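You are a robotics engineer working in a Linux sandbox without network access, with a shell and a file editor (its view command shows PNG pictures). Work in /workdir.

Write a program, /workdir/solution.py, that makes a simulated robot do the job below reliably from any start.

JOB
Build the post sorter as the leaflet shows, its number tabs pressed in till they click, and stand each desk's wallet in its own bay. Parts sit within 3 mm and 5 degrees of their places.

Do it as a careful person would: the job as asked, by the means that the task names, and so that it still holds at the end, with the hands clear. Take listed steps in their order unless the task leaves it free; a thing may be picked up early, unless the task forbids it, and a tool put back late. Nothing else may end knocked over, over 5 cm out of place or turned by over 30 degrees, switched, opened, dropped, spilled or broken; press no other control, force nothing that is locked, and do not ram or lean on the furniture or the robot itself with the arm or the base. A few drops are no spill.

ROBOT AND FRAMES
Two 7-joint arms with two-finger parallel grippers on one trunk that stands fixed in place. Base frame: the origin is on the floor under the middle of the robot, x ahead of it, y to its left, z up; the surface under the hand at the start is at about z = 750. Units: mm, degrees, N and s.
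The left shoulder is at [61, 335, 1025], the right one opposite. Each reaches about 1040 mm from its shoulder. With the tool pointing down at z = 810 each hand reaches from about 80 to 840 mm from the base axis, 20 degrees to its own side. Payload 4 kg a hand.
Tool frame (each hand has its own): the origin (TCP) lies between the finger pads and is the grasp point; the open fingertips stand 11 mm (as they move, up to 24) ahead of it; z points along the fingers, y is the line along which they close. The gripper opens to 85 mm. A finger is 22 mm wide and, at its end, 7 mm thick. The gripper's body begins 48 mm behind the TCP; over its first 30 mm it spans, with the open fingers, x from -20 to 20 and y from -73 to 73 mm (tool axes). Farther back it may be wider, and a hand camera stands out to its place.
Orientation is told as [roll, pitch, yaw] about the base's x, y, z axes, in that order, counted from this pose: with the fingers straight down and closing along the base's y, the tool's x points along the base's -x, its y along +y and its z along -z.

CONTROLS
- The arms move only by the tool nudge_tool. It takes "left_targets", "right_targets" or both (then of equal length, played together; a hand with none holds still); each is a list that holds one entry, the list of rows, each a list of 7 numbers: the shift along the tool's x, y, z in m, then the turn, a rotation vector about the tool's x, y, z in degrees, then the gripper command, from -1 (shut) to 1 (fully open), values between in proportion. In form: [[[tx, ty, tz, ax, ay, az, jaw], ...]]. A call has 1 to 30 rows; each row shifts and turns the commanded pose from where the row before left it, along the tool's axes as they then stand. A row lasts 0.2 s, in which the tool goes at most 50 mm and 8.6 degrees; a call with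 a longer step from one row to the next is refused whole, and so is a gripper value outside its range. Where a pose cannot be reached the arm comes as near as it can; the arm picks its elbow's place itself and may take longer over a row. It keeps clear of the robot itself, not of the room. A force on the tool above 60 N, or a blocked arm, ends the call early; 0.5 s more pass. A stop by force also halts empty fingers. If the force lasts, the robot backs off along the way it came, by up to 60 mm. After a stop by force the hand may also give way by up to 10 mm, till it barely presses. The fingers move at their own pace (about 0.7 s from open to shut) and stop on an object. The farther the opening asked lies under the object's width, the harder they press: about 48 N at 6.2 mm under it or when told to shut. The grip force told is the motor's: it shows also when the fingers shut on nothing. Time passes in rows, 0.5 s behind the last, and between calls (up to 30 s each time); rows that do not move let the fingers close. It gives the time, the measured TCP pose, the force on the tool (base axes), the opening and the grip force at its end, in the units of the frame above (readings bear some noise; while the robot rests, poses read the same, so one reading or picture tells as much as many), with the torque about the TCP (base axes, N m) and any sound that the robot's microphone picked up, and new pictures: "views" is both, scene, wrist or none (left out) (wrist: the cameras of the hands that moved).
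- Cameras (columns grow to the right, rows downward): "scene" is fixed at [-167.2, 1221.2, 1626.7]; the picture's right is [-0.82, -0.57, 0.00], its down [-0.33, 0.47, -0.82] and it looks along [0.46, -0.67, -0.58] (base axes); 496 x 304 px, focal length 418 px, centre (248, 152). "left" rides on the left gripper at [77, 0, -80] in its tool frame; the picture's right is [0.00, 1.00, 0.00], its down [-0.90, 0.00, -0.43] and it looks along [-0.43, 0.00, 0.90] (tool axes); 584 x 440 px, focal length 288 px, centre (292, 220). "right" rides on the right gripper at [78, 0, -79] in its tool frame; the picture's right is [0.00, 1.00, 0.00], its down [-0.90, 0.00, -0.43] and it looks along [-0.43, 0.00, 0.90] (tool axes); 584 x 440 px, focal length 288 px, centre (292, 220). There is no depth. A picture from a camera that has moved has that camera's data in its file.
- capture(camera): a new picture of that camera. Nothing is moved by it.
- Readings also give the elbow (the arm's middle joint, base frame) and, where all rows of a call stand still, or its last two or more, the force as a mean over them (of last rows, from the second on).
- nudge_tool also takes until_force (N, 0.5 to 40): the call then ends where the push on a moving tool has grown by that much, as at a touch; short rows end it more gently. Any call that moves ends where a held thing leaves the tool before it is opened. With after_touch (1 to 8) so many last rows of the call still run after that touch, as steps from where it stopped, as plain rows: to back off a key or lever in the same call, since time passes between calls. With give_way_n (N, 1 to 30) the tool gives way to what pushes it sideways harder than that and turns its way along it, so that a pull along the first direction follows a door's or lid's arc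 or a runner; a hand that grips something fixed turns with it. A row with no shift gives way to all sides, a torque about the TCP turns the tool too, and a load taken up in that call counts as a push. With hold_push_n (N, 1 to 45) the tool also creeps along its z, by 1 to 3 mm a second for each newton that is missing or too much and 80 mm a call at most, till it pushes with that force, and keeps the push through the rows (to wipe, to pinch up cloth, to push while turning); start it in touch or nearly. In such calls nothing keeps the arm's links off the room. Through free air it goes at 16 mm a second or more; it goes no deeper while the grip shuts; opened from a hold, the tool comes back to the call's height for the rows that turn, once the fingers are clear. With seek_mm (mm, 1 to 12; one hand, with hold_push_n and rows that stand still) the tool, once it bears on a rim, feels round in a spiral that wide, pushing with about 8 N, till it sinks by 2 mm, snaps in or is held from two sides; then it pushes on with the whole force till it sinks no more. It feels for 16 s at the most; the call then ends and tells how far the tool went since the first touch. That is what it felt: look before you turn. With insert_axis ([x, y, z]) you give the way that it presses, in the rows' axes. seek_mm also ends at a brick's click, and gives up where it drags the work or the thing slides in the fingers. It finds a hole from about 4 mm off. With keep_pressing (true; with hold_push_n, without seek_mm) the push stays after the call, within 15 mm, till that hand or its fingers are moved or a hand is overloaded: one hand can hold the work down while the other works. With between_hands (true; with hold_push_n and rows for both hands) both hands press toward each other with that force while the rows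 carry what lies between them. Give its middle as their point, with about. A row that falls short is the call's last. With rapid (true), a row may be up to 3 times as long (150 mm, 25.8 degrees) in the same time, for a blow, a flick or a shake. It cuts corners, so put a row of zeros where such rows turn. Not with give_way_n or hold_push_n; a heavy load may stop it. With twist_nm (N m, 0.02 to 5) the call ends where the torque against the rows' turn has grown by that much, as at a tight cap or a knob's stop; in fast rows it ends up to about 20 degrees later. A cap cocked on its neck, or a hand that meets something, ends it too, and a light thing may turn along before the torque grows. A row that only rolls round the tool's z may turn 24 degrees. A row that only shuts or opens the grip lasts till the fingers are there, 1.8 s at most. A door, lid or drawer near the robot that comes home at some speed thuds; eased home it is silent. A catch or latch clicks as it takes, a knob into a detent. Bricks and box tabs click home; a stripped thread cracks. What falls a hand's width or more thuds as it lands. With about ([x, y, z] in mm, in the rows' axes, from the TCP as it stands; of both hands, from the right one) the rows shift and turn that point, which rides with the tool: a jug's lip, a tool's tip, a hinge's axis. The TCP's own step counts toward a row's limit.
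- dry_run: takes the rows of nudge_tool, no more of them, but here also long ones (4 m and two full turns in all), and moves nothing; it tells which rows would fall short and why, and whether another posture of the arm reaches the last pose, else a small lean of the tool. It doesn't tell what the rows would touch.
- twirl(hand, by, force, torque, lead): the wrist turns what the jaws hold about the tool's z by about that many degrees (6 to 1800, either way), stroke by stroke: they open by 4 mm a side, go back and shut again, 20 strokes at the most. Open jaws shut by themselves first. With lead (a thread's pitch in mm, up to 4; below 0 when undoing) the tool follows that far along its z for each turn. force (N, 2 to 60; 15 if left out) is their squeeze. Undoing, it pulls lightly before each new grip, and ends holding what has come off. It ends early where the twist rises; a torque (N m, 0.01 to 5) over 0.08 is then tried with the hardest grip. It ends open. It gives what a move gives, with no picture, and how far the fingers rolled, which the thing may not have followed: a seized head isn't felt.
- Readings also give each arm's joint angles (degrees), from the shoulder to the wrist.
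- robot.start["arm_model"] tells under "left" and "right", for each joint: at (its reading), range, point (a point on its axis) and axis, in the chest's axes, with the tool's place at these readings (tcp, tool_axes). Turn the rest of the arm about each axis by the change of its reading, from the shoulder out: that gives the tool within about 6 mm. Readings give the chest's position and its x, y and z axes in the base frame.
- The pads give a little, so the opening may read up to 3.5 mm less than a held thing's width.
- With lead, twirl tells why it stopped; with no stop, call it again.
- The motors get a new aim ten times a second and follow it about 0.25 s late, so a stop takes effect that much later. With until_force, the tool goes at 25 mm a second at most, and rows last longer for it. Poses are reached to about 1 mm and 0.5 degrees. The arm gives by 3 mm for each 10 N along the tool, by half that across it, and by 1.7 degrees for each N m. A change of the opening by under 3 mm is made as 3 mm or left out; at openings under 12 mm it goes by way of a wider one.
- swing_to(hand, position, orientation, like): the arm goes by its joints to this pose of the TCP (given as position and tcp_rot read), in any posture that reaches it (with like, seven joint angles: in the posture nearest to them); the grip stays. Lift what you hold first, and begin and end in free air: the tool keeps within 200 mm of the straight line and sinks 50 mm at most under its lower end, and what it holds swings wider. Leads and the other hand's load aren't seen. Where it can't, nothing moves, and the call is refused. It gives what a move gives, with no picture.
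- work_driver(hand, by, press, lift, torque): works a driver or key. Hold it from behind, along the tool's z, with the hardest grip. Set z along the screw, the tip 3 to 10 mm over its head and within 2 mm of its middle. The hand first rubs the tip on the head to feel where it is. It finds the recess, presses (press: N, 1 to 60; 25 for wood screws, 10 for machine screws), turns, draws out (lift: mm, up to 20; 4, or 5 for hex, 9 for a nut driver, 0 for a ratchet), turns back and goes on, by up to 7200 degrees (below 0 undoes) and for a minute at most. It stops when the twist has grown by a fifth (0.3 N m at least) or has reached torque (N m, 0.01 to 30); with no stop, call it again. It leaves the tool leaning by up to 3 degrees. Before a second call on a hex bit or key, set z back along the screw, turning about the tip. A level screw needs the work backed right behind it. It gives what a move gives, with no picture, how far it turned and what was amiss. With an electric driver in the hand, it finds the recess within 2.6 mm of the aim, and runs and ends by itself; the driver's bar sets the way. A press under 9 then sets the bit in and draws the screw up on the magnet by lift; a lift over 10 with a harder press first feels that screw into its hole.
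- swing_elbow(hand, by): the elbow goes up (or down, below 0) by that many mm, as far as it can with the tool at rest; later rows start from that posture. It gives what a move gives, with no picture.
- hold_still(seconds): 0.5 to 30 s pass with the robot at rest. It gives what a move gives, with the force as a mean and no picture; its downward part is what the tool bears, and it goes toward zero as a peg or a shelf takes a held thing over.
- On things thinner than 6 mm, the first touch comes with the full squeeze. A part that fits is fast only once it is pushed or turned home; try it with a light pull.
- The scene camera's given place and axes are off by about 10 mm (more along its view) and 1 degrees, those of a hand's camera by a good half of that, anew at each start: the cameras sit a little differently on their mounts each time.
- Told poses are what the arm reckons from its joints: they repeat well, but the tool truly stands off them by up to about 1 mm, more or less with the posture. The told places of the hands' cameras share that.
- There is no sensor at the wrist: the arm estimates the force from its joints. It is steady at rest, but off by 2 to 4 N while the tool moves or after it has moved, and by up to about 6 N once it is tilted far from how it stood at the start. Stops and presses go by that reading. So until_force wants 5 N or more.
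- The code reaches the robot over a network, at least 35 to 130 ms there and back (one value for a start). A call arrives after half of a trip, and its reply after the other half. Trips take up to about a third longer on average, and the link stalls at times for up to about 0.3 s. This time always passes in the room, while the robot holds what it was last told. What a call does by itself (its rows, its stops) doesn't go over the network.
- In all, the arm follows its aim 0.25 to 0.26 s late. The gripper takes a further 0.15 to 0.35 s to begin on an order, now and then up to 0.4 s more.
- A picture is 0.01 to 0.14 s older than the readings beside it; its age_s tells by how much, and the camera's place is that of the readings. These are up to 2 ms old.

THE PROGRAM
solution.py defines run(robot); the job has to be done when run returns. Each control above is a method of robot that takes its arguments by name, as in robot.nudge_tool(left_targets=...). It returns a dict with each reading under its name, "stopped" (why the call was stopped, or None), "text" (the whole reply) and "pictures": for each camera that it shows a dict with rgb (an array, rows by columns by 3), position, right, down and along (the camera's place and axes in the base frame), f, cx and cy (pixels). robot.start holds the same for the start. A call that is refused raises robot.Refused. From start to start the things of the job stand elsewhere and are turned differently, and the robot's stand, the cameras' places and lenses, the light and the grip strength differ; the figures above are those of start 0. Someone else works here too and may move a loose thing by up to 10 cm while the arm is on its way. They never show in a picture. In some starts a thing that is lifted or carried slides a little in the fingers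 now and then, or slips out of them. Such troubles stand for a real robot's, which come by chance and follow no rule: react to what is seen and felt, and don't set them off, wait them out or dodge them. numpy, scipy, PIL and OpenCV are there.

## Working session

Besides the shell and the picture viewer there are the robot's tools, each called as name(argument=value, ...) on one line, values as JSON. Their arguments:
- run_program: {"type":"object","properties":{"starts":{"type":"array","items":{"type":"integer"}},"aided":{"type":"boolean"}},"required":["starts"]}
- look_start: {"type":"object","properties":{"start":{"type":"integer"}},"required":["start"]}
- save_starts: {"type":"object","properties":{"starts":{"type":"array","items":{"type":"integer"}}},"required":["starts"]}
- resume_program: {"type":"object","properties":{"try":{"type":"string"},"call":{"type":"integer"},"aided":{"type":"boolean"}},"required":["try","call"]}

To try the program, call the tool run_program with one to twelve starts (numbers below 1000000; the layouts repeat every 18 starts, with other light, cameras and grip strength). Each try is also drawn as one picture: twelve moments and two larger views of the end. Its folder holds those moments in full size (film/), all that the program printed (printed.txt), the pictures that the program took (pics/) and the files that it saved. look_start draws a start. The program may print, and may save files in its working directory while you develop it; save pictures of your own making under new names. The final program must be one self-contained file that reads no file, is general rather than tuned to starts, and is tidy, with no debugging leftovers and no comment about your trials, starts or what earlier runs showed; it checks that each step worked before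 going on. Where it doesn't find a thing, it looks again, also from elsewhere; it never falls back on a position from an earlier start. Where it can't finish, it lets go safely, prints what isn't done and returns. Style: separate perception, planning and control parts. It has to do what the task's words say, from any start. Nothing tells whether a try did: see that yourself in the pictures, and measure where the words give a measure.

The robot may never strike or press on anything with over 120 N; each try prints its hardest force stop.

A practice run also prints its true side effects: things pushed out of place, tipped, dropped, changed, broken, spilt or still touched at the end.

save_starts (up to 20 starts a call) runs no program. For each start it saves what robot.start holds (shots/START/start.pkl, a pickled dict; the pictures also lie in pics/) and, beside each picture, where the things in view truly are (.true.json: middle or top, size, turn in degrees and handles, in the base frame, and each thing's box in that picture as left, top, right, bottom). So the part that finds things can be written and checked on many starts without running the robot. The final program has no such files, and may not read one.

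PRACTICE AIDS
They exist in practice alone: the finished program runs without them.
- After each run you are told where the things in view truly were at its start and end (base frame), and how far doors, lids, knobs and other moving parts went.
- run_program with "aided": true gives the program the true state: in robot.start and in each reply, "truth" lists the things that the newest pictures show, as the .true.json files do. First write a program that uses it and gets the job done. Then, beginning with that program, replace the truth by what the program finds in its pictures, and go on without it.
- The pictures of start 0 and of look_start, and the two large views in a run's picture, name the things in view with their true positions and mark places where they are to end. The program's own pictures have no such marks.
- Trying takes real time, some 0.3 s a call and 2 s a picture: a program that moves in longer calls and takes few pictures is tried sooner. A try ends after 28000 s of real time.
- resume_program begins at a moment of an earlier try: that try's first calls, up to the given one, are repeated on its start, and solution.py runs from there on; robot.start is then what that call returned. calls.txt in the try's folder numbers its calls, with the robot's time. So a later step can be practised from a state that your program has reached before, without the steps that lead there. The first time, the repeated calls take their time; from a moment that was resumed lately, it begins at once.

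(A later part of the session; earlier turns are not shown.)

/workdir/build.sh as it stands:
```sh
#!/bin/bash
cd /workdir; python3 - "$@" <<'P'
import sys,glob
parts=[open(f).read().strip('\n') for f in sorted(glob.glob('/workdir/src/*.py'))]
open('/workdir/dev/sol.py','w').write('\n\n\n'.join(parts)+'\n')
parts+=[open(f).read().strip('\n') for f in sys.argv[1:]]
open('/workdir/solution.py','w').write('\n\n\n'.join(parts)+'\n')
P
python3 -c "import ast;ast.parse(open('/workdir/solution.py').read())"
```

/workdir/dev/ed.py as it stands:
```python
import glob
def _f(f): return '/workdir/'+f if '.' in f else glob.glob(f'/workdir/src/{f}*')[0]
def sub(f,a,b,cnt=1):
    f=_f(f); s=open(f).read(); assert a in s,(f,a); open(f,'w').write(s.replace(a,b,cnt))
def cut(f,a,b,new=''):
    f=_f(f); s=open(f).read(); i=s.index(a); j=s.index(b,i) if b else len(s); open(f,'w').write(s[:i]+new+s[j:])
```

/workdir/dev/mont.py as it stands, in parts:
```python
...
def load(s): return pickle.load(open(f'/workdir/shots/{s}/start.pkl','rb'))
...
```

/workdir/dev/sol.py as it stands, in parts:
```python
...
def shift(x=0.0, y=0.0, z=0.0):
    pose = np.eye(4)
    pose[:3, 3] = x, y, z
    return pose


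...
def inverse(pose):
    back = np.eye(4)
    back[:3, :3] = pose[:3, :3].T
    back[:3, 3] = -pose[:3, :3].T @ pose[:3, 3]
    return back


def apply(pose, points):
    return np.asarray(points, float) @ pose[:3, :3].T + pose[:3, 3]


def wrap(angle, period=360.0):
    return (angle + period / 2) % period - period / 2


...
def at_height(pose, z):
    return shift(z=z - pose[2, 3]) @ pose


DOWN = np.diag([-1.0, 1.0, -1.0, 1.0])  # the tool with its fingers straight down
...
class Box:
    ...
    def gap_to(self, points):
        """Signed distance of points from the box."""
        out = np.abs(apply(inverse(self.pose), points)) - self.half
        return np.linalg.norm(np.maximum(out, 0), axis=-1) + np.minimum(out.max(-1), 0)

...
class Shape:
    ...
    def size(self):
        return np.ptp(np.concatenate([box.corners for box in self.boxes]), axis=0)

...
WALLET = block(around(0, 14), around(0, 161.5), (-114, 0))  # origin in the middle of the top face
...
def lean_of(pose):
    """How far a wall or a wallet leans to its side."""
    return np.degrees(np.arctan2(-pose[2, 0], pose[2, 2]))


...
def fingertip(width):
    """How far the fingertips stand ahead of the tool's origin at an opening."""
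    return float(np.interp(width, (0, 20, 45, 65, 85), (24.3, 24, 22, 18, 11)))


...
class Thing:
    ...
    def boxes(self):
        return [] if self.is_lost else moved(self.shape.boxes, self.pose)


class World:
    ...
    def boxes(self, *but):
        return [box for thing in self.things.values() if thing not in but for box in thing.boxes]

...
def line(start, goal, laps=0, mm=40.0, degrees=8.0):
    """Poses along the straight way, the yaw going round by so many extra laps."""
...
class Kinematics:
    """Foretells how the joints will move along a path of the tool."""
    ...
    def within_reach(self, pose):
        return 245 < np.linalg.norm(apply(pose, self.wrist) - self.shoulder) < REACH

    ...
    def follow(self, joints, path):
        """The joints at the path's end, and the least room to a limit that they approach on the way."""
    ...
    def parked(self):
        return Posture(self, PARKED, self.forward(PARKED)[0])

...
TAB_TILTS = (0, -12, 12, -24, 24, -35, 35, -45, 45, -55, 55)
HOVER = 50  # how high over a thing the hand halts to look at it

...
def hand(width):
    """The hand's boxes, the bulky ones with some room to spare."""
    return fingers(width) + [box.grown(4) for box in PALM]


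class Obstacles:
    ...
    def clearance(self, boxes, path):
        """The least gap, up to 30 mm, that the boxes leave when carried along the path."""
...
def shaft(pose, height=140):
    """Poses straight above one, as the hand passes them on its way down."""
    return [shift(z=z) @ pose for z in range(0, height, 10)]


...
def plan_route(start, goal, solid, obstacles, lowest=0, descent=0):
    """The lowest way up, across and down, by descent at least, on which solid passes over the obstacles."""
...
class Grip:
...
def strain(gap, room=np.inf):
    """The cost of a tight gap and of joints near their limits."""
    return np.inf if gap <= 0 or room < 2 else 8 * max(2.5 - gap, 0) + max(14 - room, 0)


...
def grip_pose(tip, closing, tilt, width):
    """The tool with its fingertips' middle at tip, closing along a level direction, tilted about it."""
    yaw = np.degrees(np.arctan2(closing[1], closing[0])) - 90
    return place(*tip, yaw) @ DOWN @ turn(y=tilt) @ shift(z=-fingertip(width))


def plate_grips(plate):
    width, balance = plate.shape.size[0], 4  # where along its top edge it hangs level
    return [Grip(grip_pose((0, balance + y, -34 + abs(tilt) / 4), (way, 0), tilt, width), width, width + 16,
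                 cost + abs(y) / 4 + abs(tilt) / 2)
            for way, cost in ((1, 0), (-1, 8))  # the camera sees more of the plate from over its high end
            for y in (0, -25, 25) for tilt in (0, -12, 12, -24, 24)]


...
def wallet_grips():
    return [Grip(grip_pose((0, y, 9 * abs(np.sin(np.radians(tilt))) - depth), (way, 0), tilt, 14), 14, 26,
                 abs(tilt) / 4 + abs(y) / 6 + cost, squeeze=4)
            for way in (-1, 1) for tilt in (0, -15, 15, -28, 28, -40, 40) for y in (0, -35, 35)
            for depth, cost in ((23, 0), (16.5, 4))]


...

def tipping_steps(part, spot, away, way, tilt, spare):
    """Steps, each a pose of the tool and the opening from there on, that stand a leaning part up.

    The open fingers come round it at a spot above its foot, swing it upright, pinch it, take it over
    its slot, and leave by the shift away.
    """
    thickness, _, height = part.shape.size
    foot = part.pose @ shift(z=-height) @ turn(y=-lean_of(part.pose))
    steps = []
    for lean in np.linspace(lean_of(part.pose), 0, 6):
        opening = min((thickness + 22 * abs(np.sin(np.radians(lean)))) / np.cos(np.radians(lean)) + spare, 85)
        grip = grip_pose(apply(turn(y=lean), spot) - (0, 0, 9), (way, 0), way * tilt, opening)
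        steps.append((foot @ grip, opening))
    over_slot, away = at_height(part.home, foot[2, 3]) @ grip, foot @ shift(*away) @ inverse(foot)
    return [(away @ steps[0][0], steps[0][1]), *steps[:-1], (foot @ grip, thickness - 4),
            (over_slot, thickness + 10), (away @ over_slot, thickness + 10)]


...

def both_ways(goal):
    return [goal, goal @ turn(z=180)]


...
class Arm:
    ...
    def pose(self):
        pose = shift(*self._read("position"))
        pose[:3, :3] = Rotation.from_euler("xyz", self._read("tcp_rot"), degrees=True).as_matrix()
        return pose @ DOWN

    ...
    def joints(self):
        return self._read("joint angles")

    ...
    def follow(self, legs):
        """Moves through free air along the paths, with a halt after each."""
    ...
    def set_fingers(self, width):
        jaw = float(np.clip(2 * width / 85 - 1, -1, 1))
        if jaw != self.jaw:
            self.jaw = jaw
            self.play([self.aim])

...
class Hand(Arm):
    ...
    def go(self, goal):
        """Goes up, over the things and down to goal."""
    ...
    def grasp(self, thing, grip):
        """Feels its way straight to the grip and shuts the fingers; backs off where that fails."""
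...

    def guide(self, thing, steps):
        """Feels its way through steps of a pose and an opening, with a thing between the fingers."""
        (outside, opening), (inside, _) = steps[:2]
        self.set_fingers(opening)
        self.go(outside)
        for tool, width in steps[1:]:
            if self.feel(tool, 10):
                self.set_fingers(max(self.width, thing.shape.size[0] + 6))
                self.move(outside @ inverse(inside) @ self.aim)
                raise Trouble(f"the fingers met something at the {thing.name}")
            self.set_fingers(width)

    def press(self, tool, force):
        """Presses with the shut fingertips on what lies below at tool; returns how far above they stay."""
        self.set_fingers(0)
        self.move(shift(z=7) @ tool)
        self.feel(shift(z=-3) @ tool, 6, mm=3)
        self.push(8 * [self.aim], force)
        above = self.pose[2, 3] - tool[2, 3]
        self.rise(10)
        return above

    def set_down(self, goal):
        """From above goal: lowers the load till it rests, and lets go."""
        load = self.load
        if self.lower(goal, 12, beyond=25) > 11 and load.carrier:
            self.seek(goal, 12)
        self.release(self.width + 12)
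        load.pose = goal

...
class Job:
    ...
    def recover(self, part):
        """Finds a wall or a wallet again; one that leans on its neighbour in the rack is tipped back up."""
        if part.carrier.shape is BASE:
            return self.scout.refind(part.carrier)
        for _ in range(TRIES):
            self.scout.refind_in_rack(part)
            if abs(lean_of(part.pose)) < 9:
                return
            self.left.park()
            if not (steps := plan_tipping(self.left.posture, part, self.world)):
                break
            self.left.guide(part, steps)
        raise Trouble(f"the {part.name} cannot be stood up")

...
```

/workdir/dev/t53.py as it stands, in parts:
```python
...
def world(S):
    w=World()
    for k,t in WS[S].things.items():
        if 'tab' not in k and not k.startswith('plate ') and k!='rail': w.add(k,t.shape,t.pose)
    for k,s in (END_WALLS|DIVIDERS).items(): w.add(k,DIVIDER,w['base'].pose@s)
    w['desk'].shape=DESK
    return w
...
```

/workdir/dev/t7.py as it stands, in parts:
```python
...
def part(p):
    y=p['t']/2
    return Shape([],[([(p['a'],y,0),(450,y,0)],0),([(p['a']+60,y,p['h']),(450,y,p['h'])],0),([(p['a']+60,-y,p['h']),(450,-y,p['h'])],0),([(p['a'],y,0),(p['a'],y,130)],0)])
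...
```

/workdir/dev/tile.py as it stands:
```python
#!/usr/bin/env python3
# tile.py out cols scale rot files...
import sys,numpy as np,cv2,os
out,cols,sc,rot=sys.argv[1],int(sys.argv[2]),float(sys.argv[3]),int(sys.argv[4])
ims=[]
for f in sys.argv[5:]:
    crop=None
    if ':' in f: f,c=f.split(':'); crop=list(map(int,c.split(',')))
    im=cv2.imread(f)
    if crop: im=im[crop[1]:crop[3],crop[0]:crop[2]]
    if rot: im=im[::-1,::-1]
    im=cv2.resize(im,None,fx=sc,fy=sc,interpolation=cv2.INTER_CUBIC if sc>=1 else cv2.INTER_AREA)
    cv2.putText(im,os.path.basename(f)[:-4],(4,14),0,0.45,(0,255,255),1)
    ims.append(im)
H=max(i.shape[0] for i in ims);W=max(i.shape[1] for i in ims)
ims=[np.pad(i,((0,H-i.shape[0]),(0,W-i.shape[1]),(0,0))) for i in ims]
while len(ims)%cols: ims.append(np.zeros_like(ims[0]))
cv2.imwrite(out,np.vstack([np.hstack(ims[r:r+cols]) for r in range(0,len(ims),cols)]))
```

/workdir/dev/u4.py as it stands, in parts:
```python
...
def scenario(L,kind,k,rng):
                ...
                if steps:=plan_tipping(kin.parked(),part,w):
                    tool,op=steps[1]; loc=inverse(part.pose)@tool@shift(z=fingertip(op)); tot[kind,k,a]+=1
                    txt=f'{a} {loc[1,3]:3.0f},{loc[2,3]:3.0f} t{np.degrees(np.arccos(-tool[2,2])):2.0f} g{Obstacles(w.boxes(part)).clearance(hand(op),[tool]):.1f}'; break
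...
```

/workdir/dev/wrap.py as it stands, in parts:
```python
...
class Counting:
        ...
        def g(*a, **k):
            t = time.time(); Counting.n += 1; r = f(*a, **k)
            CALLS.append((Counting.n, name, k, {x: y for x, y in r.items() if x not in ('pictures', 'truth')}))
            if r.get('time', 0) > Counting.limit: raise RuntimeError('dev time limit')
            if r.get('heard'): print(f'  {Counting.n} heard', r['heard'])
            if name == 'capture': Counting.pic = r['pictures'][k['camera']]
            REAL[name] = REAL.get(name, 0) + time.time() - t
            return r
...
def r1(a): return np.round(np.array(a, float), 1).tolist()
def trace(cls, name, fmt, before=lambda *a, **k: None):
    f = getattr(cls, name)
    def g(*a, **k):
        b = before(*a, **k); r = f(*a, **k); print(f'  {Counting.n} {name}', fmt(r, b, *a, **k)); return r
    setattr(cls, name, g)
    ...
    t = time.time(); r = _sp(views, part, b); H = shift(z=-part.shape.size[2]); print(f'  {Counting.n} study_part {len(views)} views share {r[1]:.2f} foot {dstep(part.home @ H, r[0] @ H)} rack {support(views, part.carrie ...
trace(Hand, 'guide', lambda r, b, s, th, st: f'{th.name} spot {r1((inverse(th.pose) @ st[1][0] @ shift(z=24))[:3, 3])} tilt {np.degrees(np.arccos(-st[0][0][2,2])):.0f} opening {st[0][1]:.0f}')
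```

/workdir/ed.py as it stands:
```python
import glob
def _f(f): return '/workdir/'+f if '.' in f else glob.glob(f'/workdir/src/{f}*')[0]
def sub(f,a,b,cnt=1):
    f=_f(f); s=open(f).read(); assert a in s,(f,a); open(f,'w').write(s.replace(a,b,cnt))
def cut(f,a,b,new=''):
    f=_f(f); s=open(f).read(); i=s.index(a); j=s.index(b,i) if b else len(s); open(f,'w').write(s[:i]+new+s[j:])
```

resume_program(try="034_start91", call=148)

```text
start 91: the program ran to its end; ended at 696 s after 261 calls; force stops 0; side effects: none; picture: runs/036_start91/film.png
truly, at the start (base frame, mm): sorter base middle [590.0, 360.0, 766.0], turned -86.0 degrees; bay divider middle [590.0, 787.0, 809.0], turned -111.0 degrees; end wall middle [578.0, 756.0, 809.0], turned -111.0 degrees; bay divider middle [566.0, 726.0, 809.0], turned -111.0 degrees; bay divider middle [554.0, 695.0, 809.0], turned -111.0 degrees; end wall middle [542.0, 664.0, 809.0], turned -111.0 degrees; bay divider middle [530.0, 634.0, 809.0], turned -111.0 degrees; bay divider middle [518.0, 603.0, 809.0], turned -111.0 degrees; comb rail middle [351.0, 635.0, 763.0], turned -97.0 degrees; red post wallet middle [611.0, 56.0, 811.0], turned -88.0 degrees; orange post wallet middle [613.0, -20.0, 811.0], turned -88.0 degrees; yellow post wallet middle [608.0, 170.0, 811.0], turned -88.0 degrees; green post wallet middle [612.0, 18.0, 811.0], turned -88.0 degrees; blue post wallet middle [609.0, 132.0, 811.0], turned -88.0 degrees; purple post wallet middle [610.0, 94.0, 811.0], turned -88.0 degrees; red number tab middle [381.0, 16.0, 757.0], turned -95.0 degrees
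truly, at the end (base frame, mm): sorter base middle [590.0, 360.0, 766.0], turned -86.0 degrees; bay divider middle [608.0, 403.0, 811.0], turned -86.0 degrees; end wall middle [602.0, 487.0, 811.0], turned -86.0 degrees; bay divider middle [605.0, 445.0, 811.0], turned -86.0 degrees; bay divider middle [556.0, 690.0, 770.0], turned 55.0 degrees; end wall middle [621.0, 236.0, 811.0], turned -86.0 degrees; bay divider middle [528.0, 630.0, 809.0], turned -111.0 degrees; bay divider middle [518.0, 603.0, 809.0], turned -111.0 degrees; comb rail middle [351.0, 635.0, 763.0], turned -97.0 degrees; red post wallet middle [611.0, 56.0, 811.0], turned -88.0 degrees; orange post wallet middle [613.0, -20.0, 811.0], turned -88.0 degrees; yellow post wallet middle [608.0, 170.0, 811.0], turned -88.0 degrees; green post wallet middle [612.0, 18.0, 811.0], turned -88.0 degrees; blue post wallet middle [609.0, 132.0, 811.0], turned -88.0 degrees; purple post wallet middle [610.0, 94.0, 811.0], turned -88.0 degrees; red number tab middle [381.0, 16.0, 757.0], turned -95.0 degrees
nger found
divider 3: the rack of walls is no longer found
divider 3: the rack of walls is no longer found
divider 3: the rack of walls is no longer found
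divider 3: the rack of walls is no longer found
divider 3: the rack of walls is no longer found
divider 4: there is no way to carry the divider 4
divider 4: there is no way to carry the divider 4
divider 4: there is no way to carry the divider 4
divider 4: there is no way to carry the divider 4
divider 4: there is no way to carry the divider 4
divider 4: there is no way to carry the divider 4
divider 4: there is no way to carry the divider 4
divider 4: there is no way to carry the divider 4
divider 4: there is no way to carry the divider 4
real 577 calls 322 {'nudge_tool': 424, 'capture': 50, 'swing_to': 3}
```

resume_program(try="034_start85", call=677)

```text
start 85: the program ran to its end; ended at 1284 s after 71 calls; force stops 0; side effects: none; picture: runs/037_start85/film.png
truly, at the start (base frame, mm): sorter base middle [460.0, 236.0, 766.0], turned -9.0 degrees; bay divider middle [599.0, 607.0, 809.0], turned -72.0 degrees; end wall middle [609.0, 576.0, 809.0], turned -72.0 degrees; bay divider middle [619.0, 544.0, 809.0], turned -72.0 degrees; bay divider middle [629.0, 513.0, 809.0], turned -72.0 degrees; end wall middle [639.0, 481.0, 809.0], turned -72.0 degrees; bay divider middle [650.0, 450.0, 809.0], turned -72.0 degrees; bay divider middle [660.0, 419.0, 809.0], turned -72.0 degrees; comb rail middle [440.0, 594.0, 763.0], turned 76.0 degrees; red post wallet middle [547.0, -134.0, 811.0], turned -98.0 degrees; orange post wallet middle [537.0, -209.0, 811.0], turned -98.0 degrees; yellow post wallet middle [562.0, -21.0, 811.0], turned -98.0 degrees; green post wallet middle [542.0, -171.0, 811.0], turned -98.0 degrees; blue post wallet middle [557.0, -58.0, 811.0], turned -98.0 degrees; purple post wallet middle [552.0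, -96.0, 811.0], turned -98.0 degrees; red number tab middle [351.0, 75.0, 757.0], turned -92.0 degrees
truly, at the end (base frame, mm): sorter base middle [460.0, 236.0, 766.0], turned -9.0 degrees; bay divider middle [422.0, 263.0, 811.0], turned -9.0 degrees; end wall middle [339.0, 276.0, 811.0], turned -9.0 degrees; bay divider middle [546.0, 243.0, 811.0], turned -9.0 degrees; bay divider middle [463.0, 256.0, 811.0], turned -9.0 degrees; end wall middle [588.0, 237.0, 811.0], turned -9.0 degrees; bay divider middle [505.0, 250.0, 811.0], turned -9.0 degrees; bay divider middle [380.0, 269.0, 811.0], turned -9.0 degrees; comb rail middle [476.0, 338.0, 862.0], turned -9.0 degrees; red post wallet middle [358.0, 257.0, 827.0], turned -9.0 degrees; orange post wallet middle [399.0, 252.0, 827.0], turned -9.0 degrees; yellow post wallet middle [440.0, 244.0, 827.0], turned -9.0 degrees; green post wallet middle [481.0, 238.0, 827.0], turned -9.0 degrees; blue post wallet middle [522.0, 231.0, 827.0], turned -9.0 degrees; purple post wallet middle [565.0, 225.0, 827.0], turned -9.0 degrees; red number tab middle [339.0, 146.0, 777.0], turned 171.0 degrees

real 198 calls 132 {'nudge_tool': 160, 'capture': 8, 'swing_to': 12}
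```

```bash
cd /workdir && for d in runs/03[567]_*; do echo == $d; grep -v "confirm_sorter\|swing" $d/trace.txt | cut -c1-170 | head -24; done
```

```text
== runs/035_start89
  89 study_part 3 views share 0.76 foot [0.3, 0.7, 10.6, -0.3, -20.5, 0.2] rack 0.64 [-0.3, 0.3, 0.0, 0.0, 0.0, -0.1] 5s
  108 guide right end wall spot [-3.1, -94.5, -97.4] tilt 36 opening 18
  121 study_part 3 views share 0.76 foot [-0.6, -0.2, -0.9, -0.3, 0.4, 0.2] rack 0.66 [-0.1, 0.5, 0.0, 0.0, 0.0, 0.1] 5s
  125 confirm right end wall True [-0.1, -0.1, 0.0, 0.3, -0.4, -0.0] sup 0.89
  127 grasp right end wall left tilt 0 w 6.1/6.0 cost 0 off [0.3, 0.0, -0.2, -0.0, 0.2, -0.0] t=334
  134 lower above -0.8 err [0.2, -0.0, -0.8, 0.1, 0.0, 0.1] F [-1.0, 0.5, 7.0] 
  138 confirm right end wall True [0.3, -0.6, 0.0, 0.0, 0.0, 0.1] sup 0.86
  144 confirm divider 1 True [-8.8, 0.2, -0.4, -0.0, -4.9, -0.0] sup 0.90
  147 grasp divider 1 left tilt 5 w 4.0/4.0 cost 0 off [-0.5, 0.0, -1.1, -0.0, 0.2, 0.0] t=362
  154 lower above 0.4 err [0.1, -0.6, 0.4, -0.0, -0.1, 0.1] F [-1.6, -0.1, 11.8] 
  158 confirm divider 1 True [0.2, -0.3, 0.0, 0.0, 0.0, 0.0] sup 0.90
== runs/036_start91
  70 study_part 3 views share 0.88 foot [-1.2, -4.8, 13.0, -1.6, 41.0, -0.3] rack 0.83 [1.4, 0.1, 0.0, 0.0, 0.0, -0.1] 5s
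  88 guide divider 3 spot [6.4, -94.1, -68.4] tilt 26 opening 31
  97 study_part 3 views share 0.50 foot [8.1, 3.1, 1.5, 1.4, 58.8, -0.5] rack 0.62 [1.3, 0.4, 0.0, 0.0, 0.0, -0.1] 5s
divider 3: the rack of walls is no longer found
  115 study_part 3 views share 0.46 foot [5.9, 3.3, 1.4, 1.8, 61.2, -0.3] rack 0.63 [1.4, 0.3, 0.0, 0.0, 0.0, -0.1] 5s
divider 3: the rack of walls is no longer found
  133 study_part 3 views share 0.43 foot [9.3, 3.0, 0.2, 1.8, 51.8, 0.6] rack 0.60 [1.2, 0.4, 0.0, 0.0, 0.0, -0.1] 5s
divider 3: the rack of walls is no longer found
  151 study_part 3 views share 0.50 foot [7.9, 3.4, 1.2, 1.0, 58.0, -1.5] rack 0.59 [1.2, 0.3, 0.0, 0.0, 0.0, -0.2] 5s
divider 3: the rack of walls is no longer found
  169 study_part 3 views share 0.47 foot [0.9, 3.7, -2.8, 2.6, 60.0, 1.0] rack 0.63 [1.2, 0.4, 0.0, 0.0, 0.0, -0.0] 5s
divider 3: the rack of walls is no longer found
  187 study_part 3 views share 0.53 foot [4.7, 0.6, 6.2, 1.3, 71.2, 2.0] rack 0.65 [1.1, 0.4, 0.0, 0.0, 0.0, -0.1] 5s
divider 3: the rack of walls is no longer found
  205 study_part 3 views share 0.45 foot [3.8, 4.6, -3.0, 2.5, 37.5, 0.8] rack 0.63 [1.3, 0.6, 0.0, 0.0, 0.0, -0.1] 5s
divider 3: the rack of walls is no longer found
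  223 study_part 3 views share 0.48 foot [-9.1, 1.7, 5.1, 3.0, 75.6, 2.7] rack 0.68 [1.1, 0.3, 0.0, 0.0, 0.0, -0.1] 5s
divider 3: the rack of walls is no longer found
  241 study_part 3 views share 0.45 foot [2.4, 0.7, 10.0, 1.6, 77.8, 2.1] rack 0.68 [1.2, 0.5, 0.0, 0.0, 0.0, -0.0] 5s
divider 3: the rack of walls is no longer found
divider 4: there is no way to carry the divider 4
  259 study_part 3 views share 0.84 foot [-0.8, -0.1, 0.5, -0.2, 5.0, -0.0] rack 0.60 [1.1, 0.5, 0.0, 0.0, 0.0, -0.0] 5s
divider 4: there is no way to carry the divider 4
  268 study_part 3 views share 0.86 foot [-0.6, -0.3, 0.3, -0.2, 4.8, -0.1] rack 0.62 [1.4, 0.6, 0.0, 0.0, 0.0, 0.0] 5s
== runs/037_start85
  70 study_part 3 views share 0.94 foot [2.3, 1.5, 22.2, -0.1, -19.2, -0.1] rack 0.83 [-1.4, -1.4, 0.0, 0.0, 0.0, 0.1] 5s
  90 guide blue wallet spot [-3.3, -0.0, -13.6] tilt 0 opening 34
  99 study_part 3 views share 0.96 foot [0.4, 0.3, -0.6, -0.1, -0.0, 0.1] rack 0.81 [-1.4, -1.6, 0.0, 0.0, 0.0, 0.1] 6s
  103 confirm blue wallet True [0.4, -0.0, 0.6, 0.1, 0.0, 0.0] sup 0.86
  105 grasp blue wallet left tilt 0 w 13.7/14.0 cost 4 off [-0.2, 0.0, -0.1, 0.0, -0.2, -0.0] t=1236
  111 lower above 0.2 err [-0.6, 0.7, 0.2, 0.1, 0.2, 0.1] F [-1.6, 1.1, 0.9] 
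  115 confirm blue wallet True [-0.3, -1.0, 0.0, 0.0, 0.0, 0.2] sup 0.89
  118 confirm purple wallet True [1.9, 0.5, 0.0, 0.0, 0.0, 0.0] sup 0.99
  121 grasp purple wallet left tilt 0 w 13.7/14.0 cost 4 off [0.8, 0.0, -0.3, -0.0, 0.1, 0.0] t=1266
  128 lower above 0.3 err [-0.6, 0.3, 0.3, -0.1, -0.0, 0.1] F [-0.2, 1.5, 1.2] 
  132 confirm purple wallet True [0.5, -0.7, 0.0, 0.0, 0.0, 0.2] sup 0.90
```

```bash
cd /workdir && ls runs/036_start91/film | head -20; cat dev/c.py; python3 dev/c.py 036 72 90 | cut -c1-200; ls runs/036_start91/pics | grep png | head -12 | tr '\n' ' '
```

```text
00_0s.png
01_27s.png
02_78s.png
03_112s.png
04_163s.png
05_202s.png
06_237s.png
07_296s.png
08_368s.png
09_458s.png
10_567s.png
11_696s.png
from r import *
d,LOG,C=runlog(sys.argv[1])
for n,name,k,r in C:
    if int(sys.argv[2])<=n<=int(sys.argv[3]) and name!='capture':
        h='right' if 'right_targets' in k or k.get('hand')=='right' else 'left'
        rows=k.get(h+'_targets',[[[0]*7]])[0]
        print(n,h[0],len(rows),(np.sum(rows,0)[:3]*1000).round(1),k.get('until_force',''),r[h+'_position'],r[h+'_tcp_rot'],'F',r[h+'_wrist_force'],'M',r[h+'_moment'],'w',r[h+'_width'],r[h+'_finger_force'],(r['stopped'] or '')[:70],r.get('heard',''))
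72 l 1 [0 0 0]  [379.9, 637.7, 1098.6] [0.0, 0.1, -135.7] F [1.3, 1.2, -0.3] M [0.02, 0.33, -0.11] w 0.0 39.0  
73 l 1 [0. 0. 0.]  [380.0, 637.6, 1098.8] [0.0, 0.1, -135.8] F [1.3, 1.1, -0.2] M [0.02, 0.34, -0.11] w 31.8 0.1  
74 l 20 [118.8  40.6 261.9]  [417.5, 714.0, 818.2] [-0.3, -26.2, -21.3] F [-0.8, 2.5, -2.0] M [-0.26, -0.01, -0.01] w 31.8 0.0  
75 l 9 [-22.6   0.5  12. ] 10 [441.6, 705.5, 818.2] [0.3, -26.4, -21.6] F [-1.6, 1.9, -0.9] M [-0.36, 0.0, 0.07] w 31.8 0.0  
76 l 2 [-1.9  5.5 -4.1] 10 [443.4, 710.5, 822.2] [0.2, -26.4, -21.5] F [-2.0, 2.0, -1.0] M [-0.43, -0.14, -0.18] w 31.8 0.2  
77 l 1 [0. 0. 0.]  [443.3, 710.4, 822.0] [0.2, -26.4, -21.5] F [-2.4, 2.6, -1.7] M [-0.5, -0.26, -0.14] w 25.9 0.1  
78 l 2 [-1.5  6.  -3.3] 10 [445.3, 716.0, 826.0] [0.2, -26.4, -21.6] F [-0.7, 0.6, -1.3] M [-0.23, 0.0, -0.09] w 25.9 0.3  
79 l 1 [0. 0. 0.]  [445.2, 716.0, 825.9] [0.2, -26.4, -21.6] F [-0.6, 0.5, -1.4] M [-0.2, -0.01, -0.08] w 21.1 0.1  
80 l 2 [-1.1  6.4 -2.3] 10 [447.9, 722.1, 828.7] [0.3, -26.3, -21.6] F [-1.6, 1.3, 0.0] M [-0.3, -0.08, -0.21] w 21.1 0.2  
81 l 1 [0. 0. 0.]  [447.9, 722.0, 828.7] [0.3, -26.3, -21.6] F [-1.5, 1.3, -0.1] M [-0.28, -0.08, -0.2] w 18.1 0.1  
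82 l 2 [-0.7  6.7 -1.3] 10 [450.2, 728.1, 830.1] [0.2, -26.3, -21.6] F [-1.4, 2.2, -0.3] M [-0.27, -0.12, -0.21] w 18.1 0.2  
83 l 1 [0. 0. 0.]  [450.2, 728.1, 830.0] [0.3, -26.3, -21.6] F [-1.3, 2.3, -0.2] M [-0.26, -0.14, -0.22] w 14.4 0.7  
84 l 2 [-0.2  6.8 -0.5] 10 [453.2, 734.9, 830.3] [0.3, -26.3, -21.6] F [-1.9, 1.0, -0.4] M [-0.18, -0.33, -0.18] w 14.1 0.1  
85 l 1 [0. 0. 0.]  [453.2, 734.7, 830.1] [0.2, -26.3, -21.6] F [-1.9, 1.1, -0.5] M [-0.2, -0.32, -0.19] w 0.0 37.9  
86 l 2 [-1.5 -0.8  4. ] 10 [455.0, 732.8, 827.6] [0.1, -27.9, -21.5] F [0.5, 1.2, -1.6] M [-0.26, 0.09, -0.16] w 0.0 37.3  
87 l 1 [0. 0. 0.]  [455.0, 732.8, 827.5] [0.1, -27.9, -22.0] F [-0.7, -0.4, -0.8] M [-0.04, -0.02, -0.06] w 14.1 0.1  
88 l 9 [ 22.6  -0.1 -12.8] 10 [431.0, 742.4, 828.1] [0.1, -27.9, -22.0] F [0.9, 1.3, -0.4] M [-0.1, 0.21, -0.04] w 14.1 0.1  
89 l 20 [ -67.2   90.5 -130.5]  [511.8, 741.3, 992.3] [19.5, -7.8, -134.4] F [-1.4, 1.7, 0.4] M [-0.23, 0.03, -0.05] w 14.1 0.0  
90 l 1 [0. 0. 0.]  [511.7, 741.3, 992.5] [19.5, -7.8, -134.3] F [-1.2, 1.5, 0.3] M [-0.22, 0.05, -0.05] w 14.1 0.0  
177_left.png 181_left.png 184_left.png 207_left.png 210_left.png 214_left.png 217_left.png 220_left.png 224_left.png 227_left.png 230_left.png 233_left.png 
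```

```bash
cd /workdir && P=runs/036_start91/pics; python3 dev/tile.py v/a.png 3 0.8 0 $P/177_left.png $P/181_left.png $P/184_left.png $P/207_left.png $P/210_left.png $P/214_left.png
```

```text
(no output)
```

View /workdir/v/a.png

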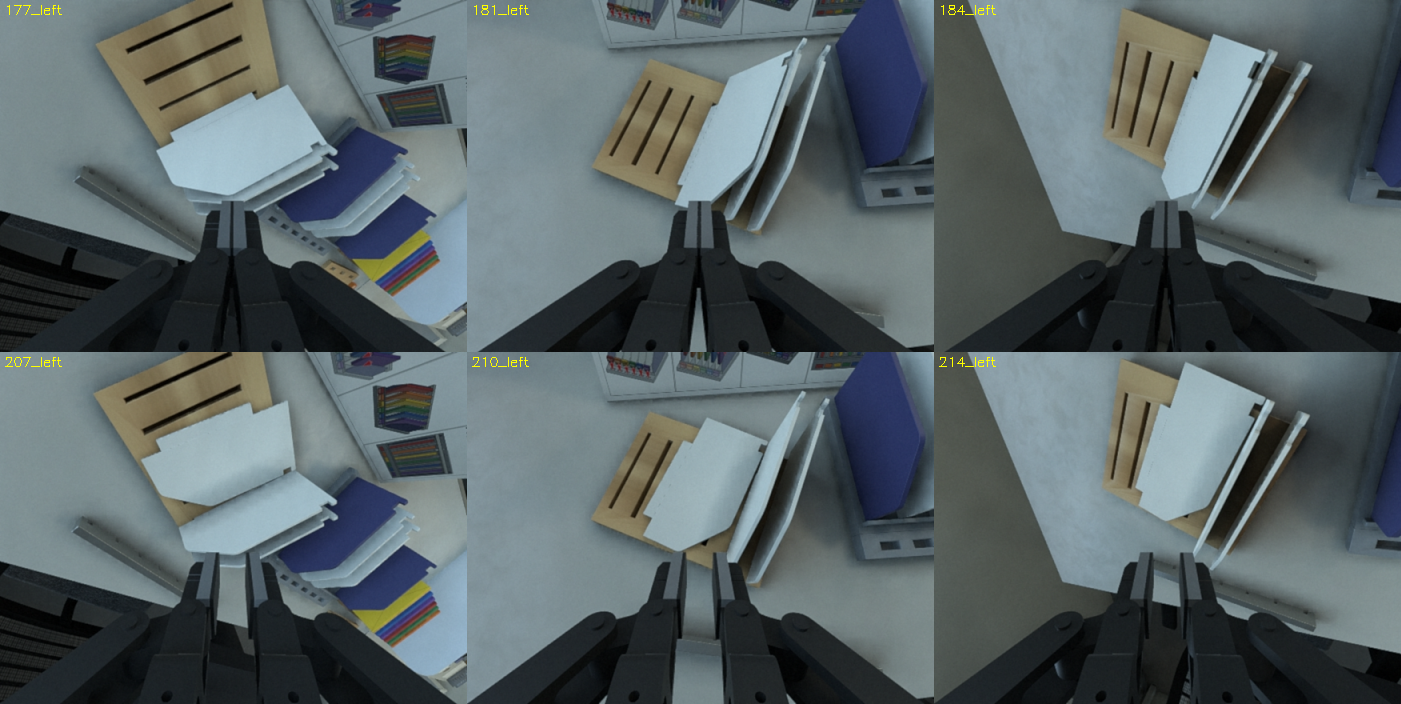

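```bash
cd /workdir; cat > /tmp/e16.py <<'E'
from ed import *
cut('32','def tipping_steps(','def both_ways(goal):','''def leaning_grips(part):
    """Grips on the top or an end of a wall or a wallet, each with the shift from which the fingers come."""
    width, length, height = part.shape.size
    squeeze = WALLET_SQUEEZE if part.shape is WALLET else Grip.squeeze
    spots = [((0, y, -depth), tilt, shift(z=35))
             for y in (0, -45, 45) for depth in (10, 14, 20) for tilt in (0, -15, 15)]
    spots += [((0, end * (length / 2 - depth), z - height), -end * tilt, shift(y=35 * end))
              for end in (-1, 1) for depth in (2, 8, 15) for z in range(9, 70, 3) for tilt in (28, 40, 55, 70)]
    pad = [(x, 0, fingertip(width) - z) for x in range(-10, 11, 2) for z in range(1, 37, 2)]
    for (tip, tilt, start), way in itertools.product(spots, (-1, 1)):
        tool = grip_pose(tip, (way, 0), way * tilt, width)
        covered = np.any([box.gap_to(apply(tool, pad)) < 0 for box in part.shape.boxes], axis=0).mean()
        for spare in (10, 6, 3) if covered > 0.08 else ():
            cost = 40 * max(0.45 - covered, 0) + abs(tilt) / 10 + 10 - spare
            yield Grip(tool, width, width + spare, cost, squeeze), start


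def swing_up(part):
    """Poses by which a leaning part turns about its foot till it stands over its slot."""
    foot = shift(z=-part.shape.size[2]) @ DOWN
    over_slot = at_height(part.home @ foot, (part.pose @ foot)[2, 3] + 3)
    return [pose @ inverse(foot) for pose in line(part.pose @ foot, over_slot, degrees=4)]


def plan_tipping(start, part, world):
    """How to take a part that leans on its neighbour: the grip and the pose to come from; or None."""
    kinematics, obstacles, swing = start.kinematics, Obstacles(world.boxes(part)), swing_up(part)
    best, least = None, np.inf
    for grip, back in sorted(leaning_grips(part), key=lambda pair: pair[0].cost):
        outside, taking = part.pose @ back @ grip.tool, part.pose @ grip.tool
        path = [pose @ grip.tool for pose in (part.pose, *swing)]
        if grip.cost < least and all(map(kinematics.within_reach, (outside, path[-1]))):
            gap = min(obstacles.clearance(hand(grip.opening), line(outside, taking, mm=12) + shaft(outside)),
                      obstacles.clearance(hand(grip.width), path))
            if grip.cost + strain(gap) < least:
                there = plan_route(start, outside, hand(grip.opening), Obstacles(world.boxes()))
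                cost = grip.cost + strain(gap, min(there.room, kinematics.follow(there.end.joints, path)[1]))
                if cost < least:
                    best, least = (grip, outside), cost - 1
    return best


''')
sub('32','''HOVER = 50''','''WALLET_SQUEEZE = 4.0  # a wallet takes only a light grip
HOVER = 50''')
sub('32','+ cost, squeeze=4)','+ cost, WALLET_SQUEEZE)')
sub('32','''width, width + 16,
                 cost + abs(y) / 4 + abs(tilt) / 2)''','''width,
                 width + spare, cost + abs(y) / 4 + abs(tilt) / 2 + 16 - spare)''')
sub('32','''            for y in (0, -25, 25) for tilt in (0, -12, 12, -24, 24)]''','''            for y in (0, -25, 25) for tilt in (0, -12, 12, -24, 24) for spare in (16, 6)]''')
cut('40','    def guide(self','    def press(self','''    def tip_up(self, part, grip, outside):
        """Takes a part that leans in its rack, swings it upright and sets it down in its slot."""
        self.set_fingers(grip.opening)
        self.go(outside)
        self.grasp(part, grip)
        self.origin = part.home
        self.follow([[pose @ self.hold for pose in swing_up(part)]])
        self.set_down(part.home)

''')
sub('50','''            if not (steps := plan_tipping(self.left.posture, part, self.world)):
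                break
            self.left.guide(part, steps)''','''            if not (tipping := plan_tipping(self.left.posture, part, self.world)):
                break
            self.left.tip_up(part, *tipping)''')
cut('dev/wrap.py',"trace(Hand, 'guide'",None,'''trace(Hand, 'tip_up', lambda r, b, s, th, g, o: f'{th.name} tip {r1((g.tool @ shift(z=24))[:3, 3])} tilt {np.degrees(np.arccos(-g.tool[2,2])):.0f} opening {g.opening:.0f}')
''')
cut('dev/u4.py',"                    tool,op=steps[1]","; break",'''                    g,o=steps; loc=g.tool@shift(z=24); tot[kind,k,a]+=1
                    txt=f'{a} {loc[1,3]:3.0f},{loc[2,3]:3.0f} t{np.degrees(np.arccos(-g.tool[2,2])):2.0f} s{g.opening-g.width:.0f} g{Obstacles(w.boxes(part)).clearance(hand(g.opening),[part.pose@g.tool]):.1f}\'''')
E
PYTHONPATH=/workdir:$PYTHONPATH python3 /tmp/e16.py && ./build.sh; cd dev; (python3 u4.py 1 > /tmp/o1 2>&1 &) ; python3 u4.py 0 2>&1 | head -30; sleep 20; tail -1 /tmp/o1
```

```text
Still running in the background as job /tmp/bash_jobs.1000/a0fb87339fbe (pid 8993).
```

```bash
cat /tmp/o1 | head -30
```

```text
 0 L  95,-100 t28 s3 g1.6 | L -95,-61 t55 s10 g2.5 | L -89,-55 t40 s10 g5.9 | L   0,-10 t 0 s10 g1.2 | L  66,-84 t55 s10 g3.5 | L  66,-60 t55 s10 g3.2 48
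 1 L -95,-94 t40 s3 g2.4 | L -82,-79 t55 s10 g4.6 |    ------------    | L   0,-10 t 0 s10 g1.2 | R -66,-84 t55 s10 g3.5 | L -66,-45 t70 s10 g2.2 67
 2 L -95,-94 t40 s3 g3.3 | L -82,-64 t55 s10 g3.3 |    ------------    | L   0,-10 t 0 s10 g1.2 | L  79,-90 t28 s10 g2.7 |    ------------    97
 3    ------------    | L -89,-76 t40 s10 g5.1 |    ------------    | L   0,-10 t 0 s10 g1.2 | L -66,-84 t55 s10 g3.5 | L -66,-60 t55 s10 g3.2 36
 4 L -95,-94 t40 s3 g3.3 | L -89,-85 t40 s10 g2.9 | L -95,-52 t28 s10 g3.9 |    ------------    | L  66,-84 t55 s10 g3.5 | L  66,-60 t55 s10 g3.2 39
 5    ------------    | L -89,-79 t40 s10 g6.2 |    ------------    | R   0,-10 t 0 s10 g1.2 | R  66,-84 t55 s10 g3.5 |    ------------    123
 6 L -89,-82 t70 s3 g0.1 |    ------------    |    ------------    | L   0,-10 t 0 s10 g1.2 | L -66,-84 t55 s10 g3.5 | R -66,-63 t55 s10 g2.0 34
 7 L -95,-94 t40 s3 g2.4 | L -89,-76 t40 s10 g5.1 |    ------------    | L -45,-10 t 0 s10 g1.2 | L -66,-51 t70 s3 g2.6 | R -66,-60 t55 s10 g3.2 107
```

```bash
kill -- -$(cat /tmp/bash_jobs.1000/a0fb87339fbe/pid); pkill -f u4.py; cd /workdir/dev; cat > u5.py <<'E'
from u4 import *
rng=np.random.default_rng(1)
for L in range(10):
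    st=pickle.load(open(f'/workdir/shots/{L}/start.pkl','rb')); kin=Kinematics(st,'left')
    for kind in 'pw':
        for k in (1,2,3):
            w,part=scenario(L,kind,k,rng)
            if kind=='w' and k>1: continue
            W=part.shape.size[0]; out=[]
            for way in (1,-1):
                tip,tilt={'p':[((0,-94.5,-94),40),((0,-88.5,-76),40),((0,-88.5,-55),40)],'w':[((0,0,-10),0)]}[kind][k-1]
                tool=part.pose@grip_pose(tip,(way,0),way*tilt,W)
                gaps={t.name:Obstacles(t.boxes).clearance(hand(W+3),[tool]) for t in w.things.values() if t is not part}; n=min(gaps,key=gaps.get)
                r=plan_route(kin.parked(),tool,hand(W),Obstacles([]))
                out.append(f'{n[:10]:10} {gaps[n]:5.1f} reach {kin.within_reach(tool):d} room {r.room:4.0f} {r.end.joints.round().astype(int).tolist()}')
            print(L,kind,k,f'{lean_of(part.pose):3.0f}',' | '.join(out))
print(kin.limits.tolist(), kin.wrist)
E
python3 u5.py | head -50
```

```text
0 p 1  20 right end    2.4 reach 1 room   -8 [-41, 47, 31, 139, -114, 64, -160] | right end    2.4 reach 1 room    7 [-68, 44, -6, 138, -125, 41, 36]
0 p 2  41 divider 2    6.1 reach 1 room    1 [-45, 53, 21, 144, -137, 76, -130] | divider 2    6.1 reach 1 room    2 [-69, 52, -11, 143, -148, 61, 72]
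0 p 3 -63 divider 3    6.1 reach 1 room   28 [-75, 72, -16, 73, -33, 89, 74] | rail         5.0 reach 1 room    3 [-60, 71, 13, 74, -52, 101, -92]
0 w 1 -20 blue walle   0.4 reach 1 room   25 [23, 56, -45, 62, 47, 92, 119] | blue walle   0.4 reach 1 room   48 [32, 51, -20, 63, 30, 85, -51]
1 p 1  20 right end    2.4 reach 1 room   -5 [-98, 61, -49, 109, 1, 5, 103] | right end    2.4 reach 1 room   24 [-73, 48, -9, 110, -87, 33, -3]
1 p 2 -41 divider 5    6.1 reach 0 room    4 [-70, 85, -18, 19, -27, 103, 68] | divider 5    6.1 reach 0 room   -4 [-67, 84, 2, 20, -46, 106, -109]
1 p 3  63 rail       -10.6 reach 1 room    4 [-59, 67, 6, 140, -145, 94, -97] | rail       -10.6 reach 1 room    5 [-77, 69, -16, 139, -146, 82, 102]
1 w 1 -20 blue walle   0.4 reach 1 room   52 [-3, 44, -22, 77, -5, 56, -12] | blue walle   0.4 reach 1 room   44 [-17, 54, -57, 76, 29, 61, 145]
2 p 1 -20 divider 4    3.3 reach 1 room   28 [-97, 50, -15, 106, -45, 47, 112] | divider 4    3.3 reach 1 room   28 [-77, 49, 15, 107, -63, 64, -53]
2 p 2  41 divider 4    6.1 reach 1 room    4 [-61, 53, 27, 141, -138, 76, -138] | divider 4    6.1 reach 1 room    5 [-82, 50, -2, 140, -146, 62, 62]
2 p 3 -63 rail        -8.1 reach 1 room   19 [-93, 76, -10, 59, -39, 97, 71] | rail        -8.1 reach 1 room   -4 [-82, 76, 15, 60, -57, 108, -99]
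2 w 1 -20 red wallet   0.4 reach 1 room   40 [-6, 31, -23, 101, -9, 42, -18] | red wallet   0.4 reach 1 room   28 [-24, 41, -53, 100, 22, 43, 136]
3 p 1  20 right end    2.4 reach 1 room  -43 [-18, 49, 38, 133, -153, 46, -190] | right end    2.4 reach 1 room    9 [-59, 46, -19, 131, 166, 41, 50]
3 p 2 -41 divider 4    6.1 reach 1 room   27 [-90, 58, -28, 105, -62, 36, 92] | divider 4    6.1 reach 1 room   16 [-65, 53, 9, 106, -83, 63, -78]
3 p 3  63 left end w -31.5 reach 1 room   20 [18, 63, 17, 124, 105, 56, -119] | left end w -31.5 reach 1 room    9 [-2, 63, -10, 123, 108, 80, 69]
3 w 1 -20 yellow wal   0.4 reach 1 room   54 [-3, 46, -22, 72, -4, 60, -9] | yellow wal   0.4 reach 1 room   45 [-17, 56, -57, 72, 29, 64, 149]
4 p 1 -20 divider 2    3.3 reach 1 room   13 [-81, 55, -35, 108, -43, 23, 94] | divider 2    3.3 reach 1 room   26 [-55, 48, 4, 109, -76, 48, -62]
4 p 2 -41 right end    6.1 reach 1 room   33 [-75, 57, -28, 108, -53, 40, 91] | right end    6.1 reach 1 room   20 [-53, 52, 6, 109, -74, 63, -74]
4 p 3 -63 rail        -0.9 reach 1 room   38 [-75, 72, -20, 76, -44, 75, 69] | rail        -0.9 reach 1 room   -2 [-61, 70, 7, 76, -65, 89, -101]
4 w 1  20 green wall   0.4 reach 0 room   10 [16, 72, -58, 25, 38, 79, 145] | green wall   0.4 reach 0 room   11 [21, 67, -21, 26, 2, 76, -26]
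5 p 1  20 divider 4    2.4 reach 0 room  -28 [7, 48, 28, 150, -175, 56, -178] | divider 4    2.4 reach 0 room   -3 [-27, 48, -20, 149, 157, 62, 41]
5 p 2 -41 divider 3    6.1 reach 1 room   35 [-82, 56, -25, 107, -54, 42, 93] | divider 3    6.1 reach 1 room   19 [-59, 53, 9, 108, -74, 65, -74]
5 p 3  63 rail        -8.3 reach 1 room    2 [15, 69, 8, 142, 126, 79, -139] | rail        -8.3 reach 1 room    3 [1, 69, -9, 142, 124, 94, 51]
5 w 1 -20 green wall   0.4 reach 0 room   11 [46, 69, -44, 26, 57, 95, 140] | green wall   0.4 reach 0 room   11 [49, 67, -23, 26, 39, 91, -37]
6 p 1  20 right end    2.4 reach 0 room   -7 [-44, 49, 34, 147, -126, 70, -159] | right end    2.4 reach 0 room   -1 [-68, 44, 0, 146, -139, 52, 40]
6 p 2  41 base       -13.4 reach 0 room -121 [-30, 72, 40, 162, 28, -111, 35] | base       -13.4 reach 0 room  -17 [-53, 65, 1, 161, -165, 100, 65]
6 p 3 -63 rail        -9.1 reach 1 room   39 [-86, 67, -12, 92, -41, 77, 84] | rail        -9.1 reach 1 room    9 [-69, 66, 16, 93, -58, 93, -82]
6 w 1 -20 yellow wal   0.4 reach 1 room   40 [1, 34, -25, 98, -6, 43, -19] | yellow wal   0.4 reach 1 room   32 [-16, 43, -55, 97, 24, 46, 135]
7 p 1  20 right end    2.4 reach 1 room  -37 [-22, 49, 37, 137, -151, 51, -186] | right end    2.4 reach 1 room    5 [-44, 43, 7, 136, -171, 44, 23]
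7 p 2 -41 divider 3    6.1 reach 1 room   34 [-91, 56, -25, 107, -61, 40, 94] | divider 3    6.1 reach 1 room   17 [-67, 53, 11, 108, -81, 65, -75]
7 p 3 -63 rail       -14.9 reach 1 room   35 [-90, 66, -20, 101, -62, 58, 86] | rail       -14.9 reach 1 room    5 [-70, 64, 10, 102, -79, 81, -85]
7 w 1 -20 red wallet   0.4 reach 1 room   37 [9, 56, -21, 52, -1, 67, -21] | red wallet   0.4 reach 1 room   36 [-1, 64, -57, 51, 34, 72, 143]
8 p 1  20 base        -4.0 reach 0 room  -61 [-26, 52, 25, 159, -149, 78, 205] | base        -4.0 reach 0 room  -13 [-38, 50, 7, 158, -159, 72, 37]
8 p 2 -41 divider 2    6.1 reach 1 room   27 [-81, 53, -20, 116, -52, 47, 102] | divider 2    6.1 reach 1 room   23 [-60, 51, 10, 116, -67, 67, -64]
8 p 3 -63 rail        -2.8 reach 1 room   42 [-81, 68, -16, 90, -42, 75, 80] | rail        -2.8 reach 1 room    7 [-63, 66, 13, 90, -60, 92, -87]
8 w 1  20 orange wal   0.4 reach 0 room   17 [43, 63, -19, 32, 28, 81, -66] | orange wal   0.4 reach 0 room   16 [38, 67, -43, 31, 51, 86, 109]
9 p 1 -20 divider 3    3.3 reach 1 room  -55 [-80, 67, -62, 137, -28, -45, 52] | divider 3    3.3 reach 1 room    6 [-36, 43, 4, 139, -145, 47, -32]
9 p 2 -41 divider 1    6.1 reach 1 room   21 [-95, 57, -31, 116, -75, 30, 106] | divider 1    6.1 reach 1 room   19 [-66, 51, 10, 117, -90, 62, -69]
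9 p 3  63 right end  -20.1 reach 1 room   19 [18, 63, 16, 125, 101, 56, -119] | right end  -20.1 reach 1 room   10 [-3, 63, -11, 124, 104, 81, 67]
9 w 1  20 blue walle   0.4 reach 1 room   27 [23, 58, -13, 45, 26, 90, -38] | blue walle   0.4 reach 1 room   20 [16, 62, -39, 44, 47, 96, 133]
[[-125.0, 125.0], [-40.0, 110.0], [-120.0, 120.0], [15.0, 145.0], [-175.0, 175.0], [10.0, 117.0], [-175.0, 175.0]] [   0.15    0.18 -309.5 ]
```

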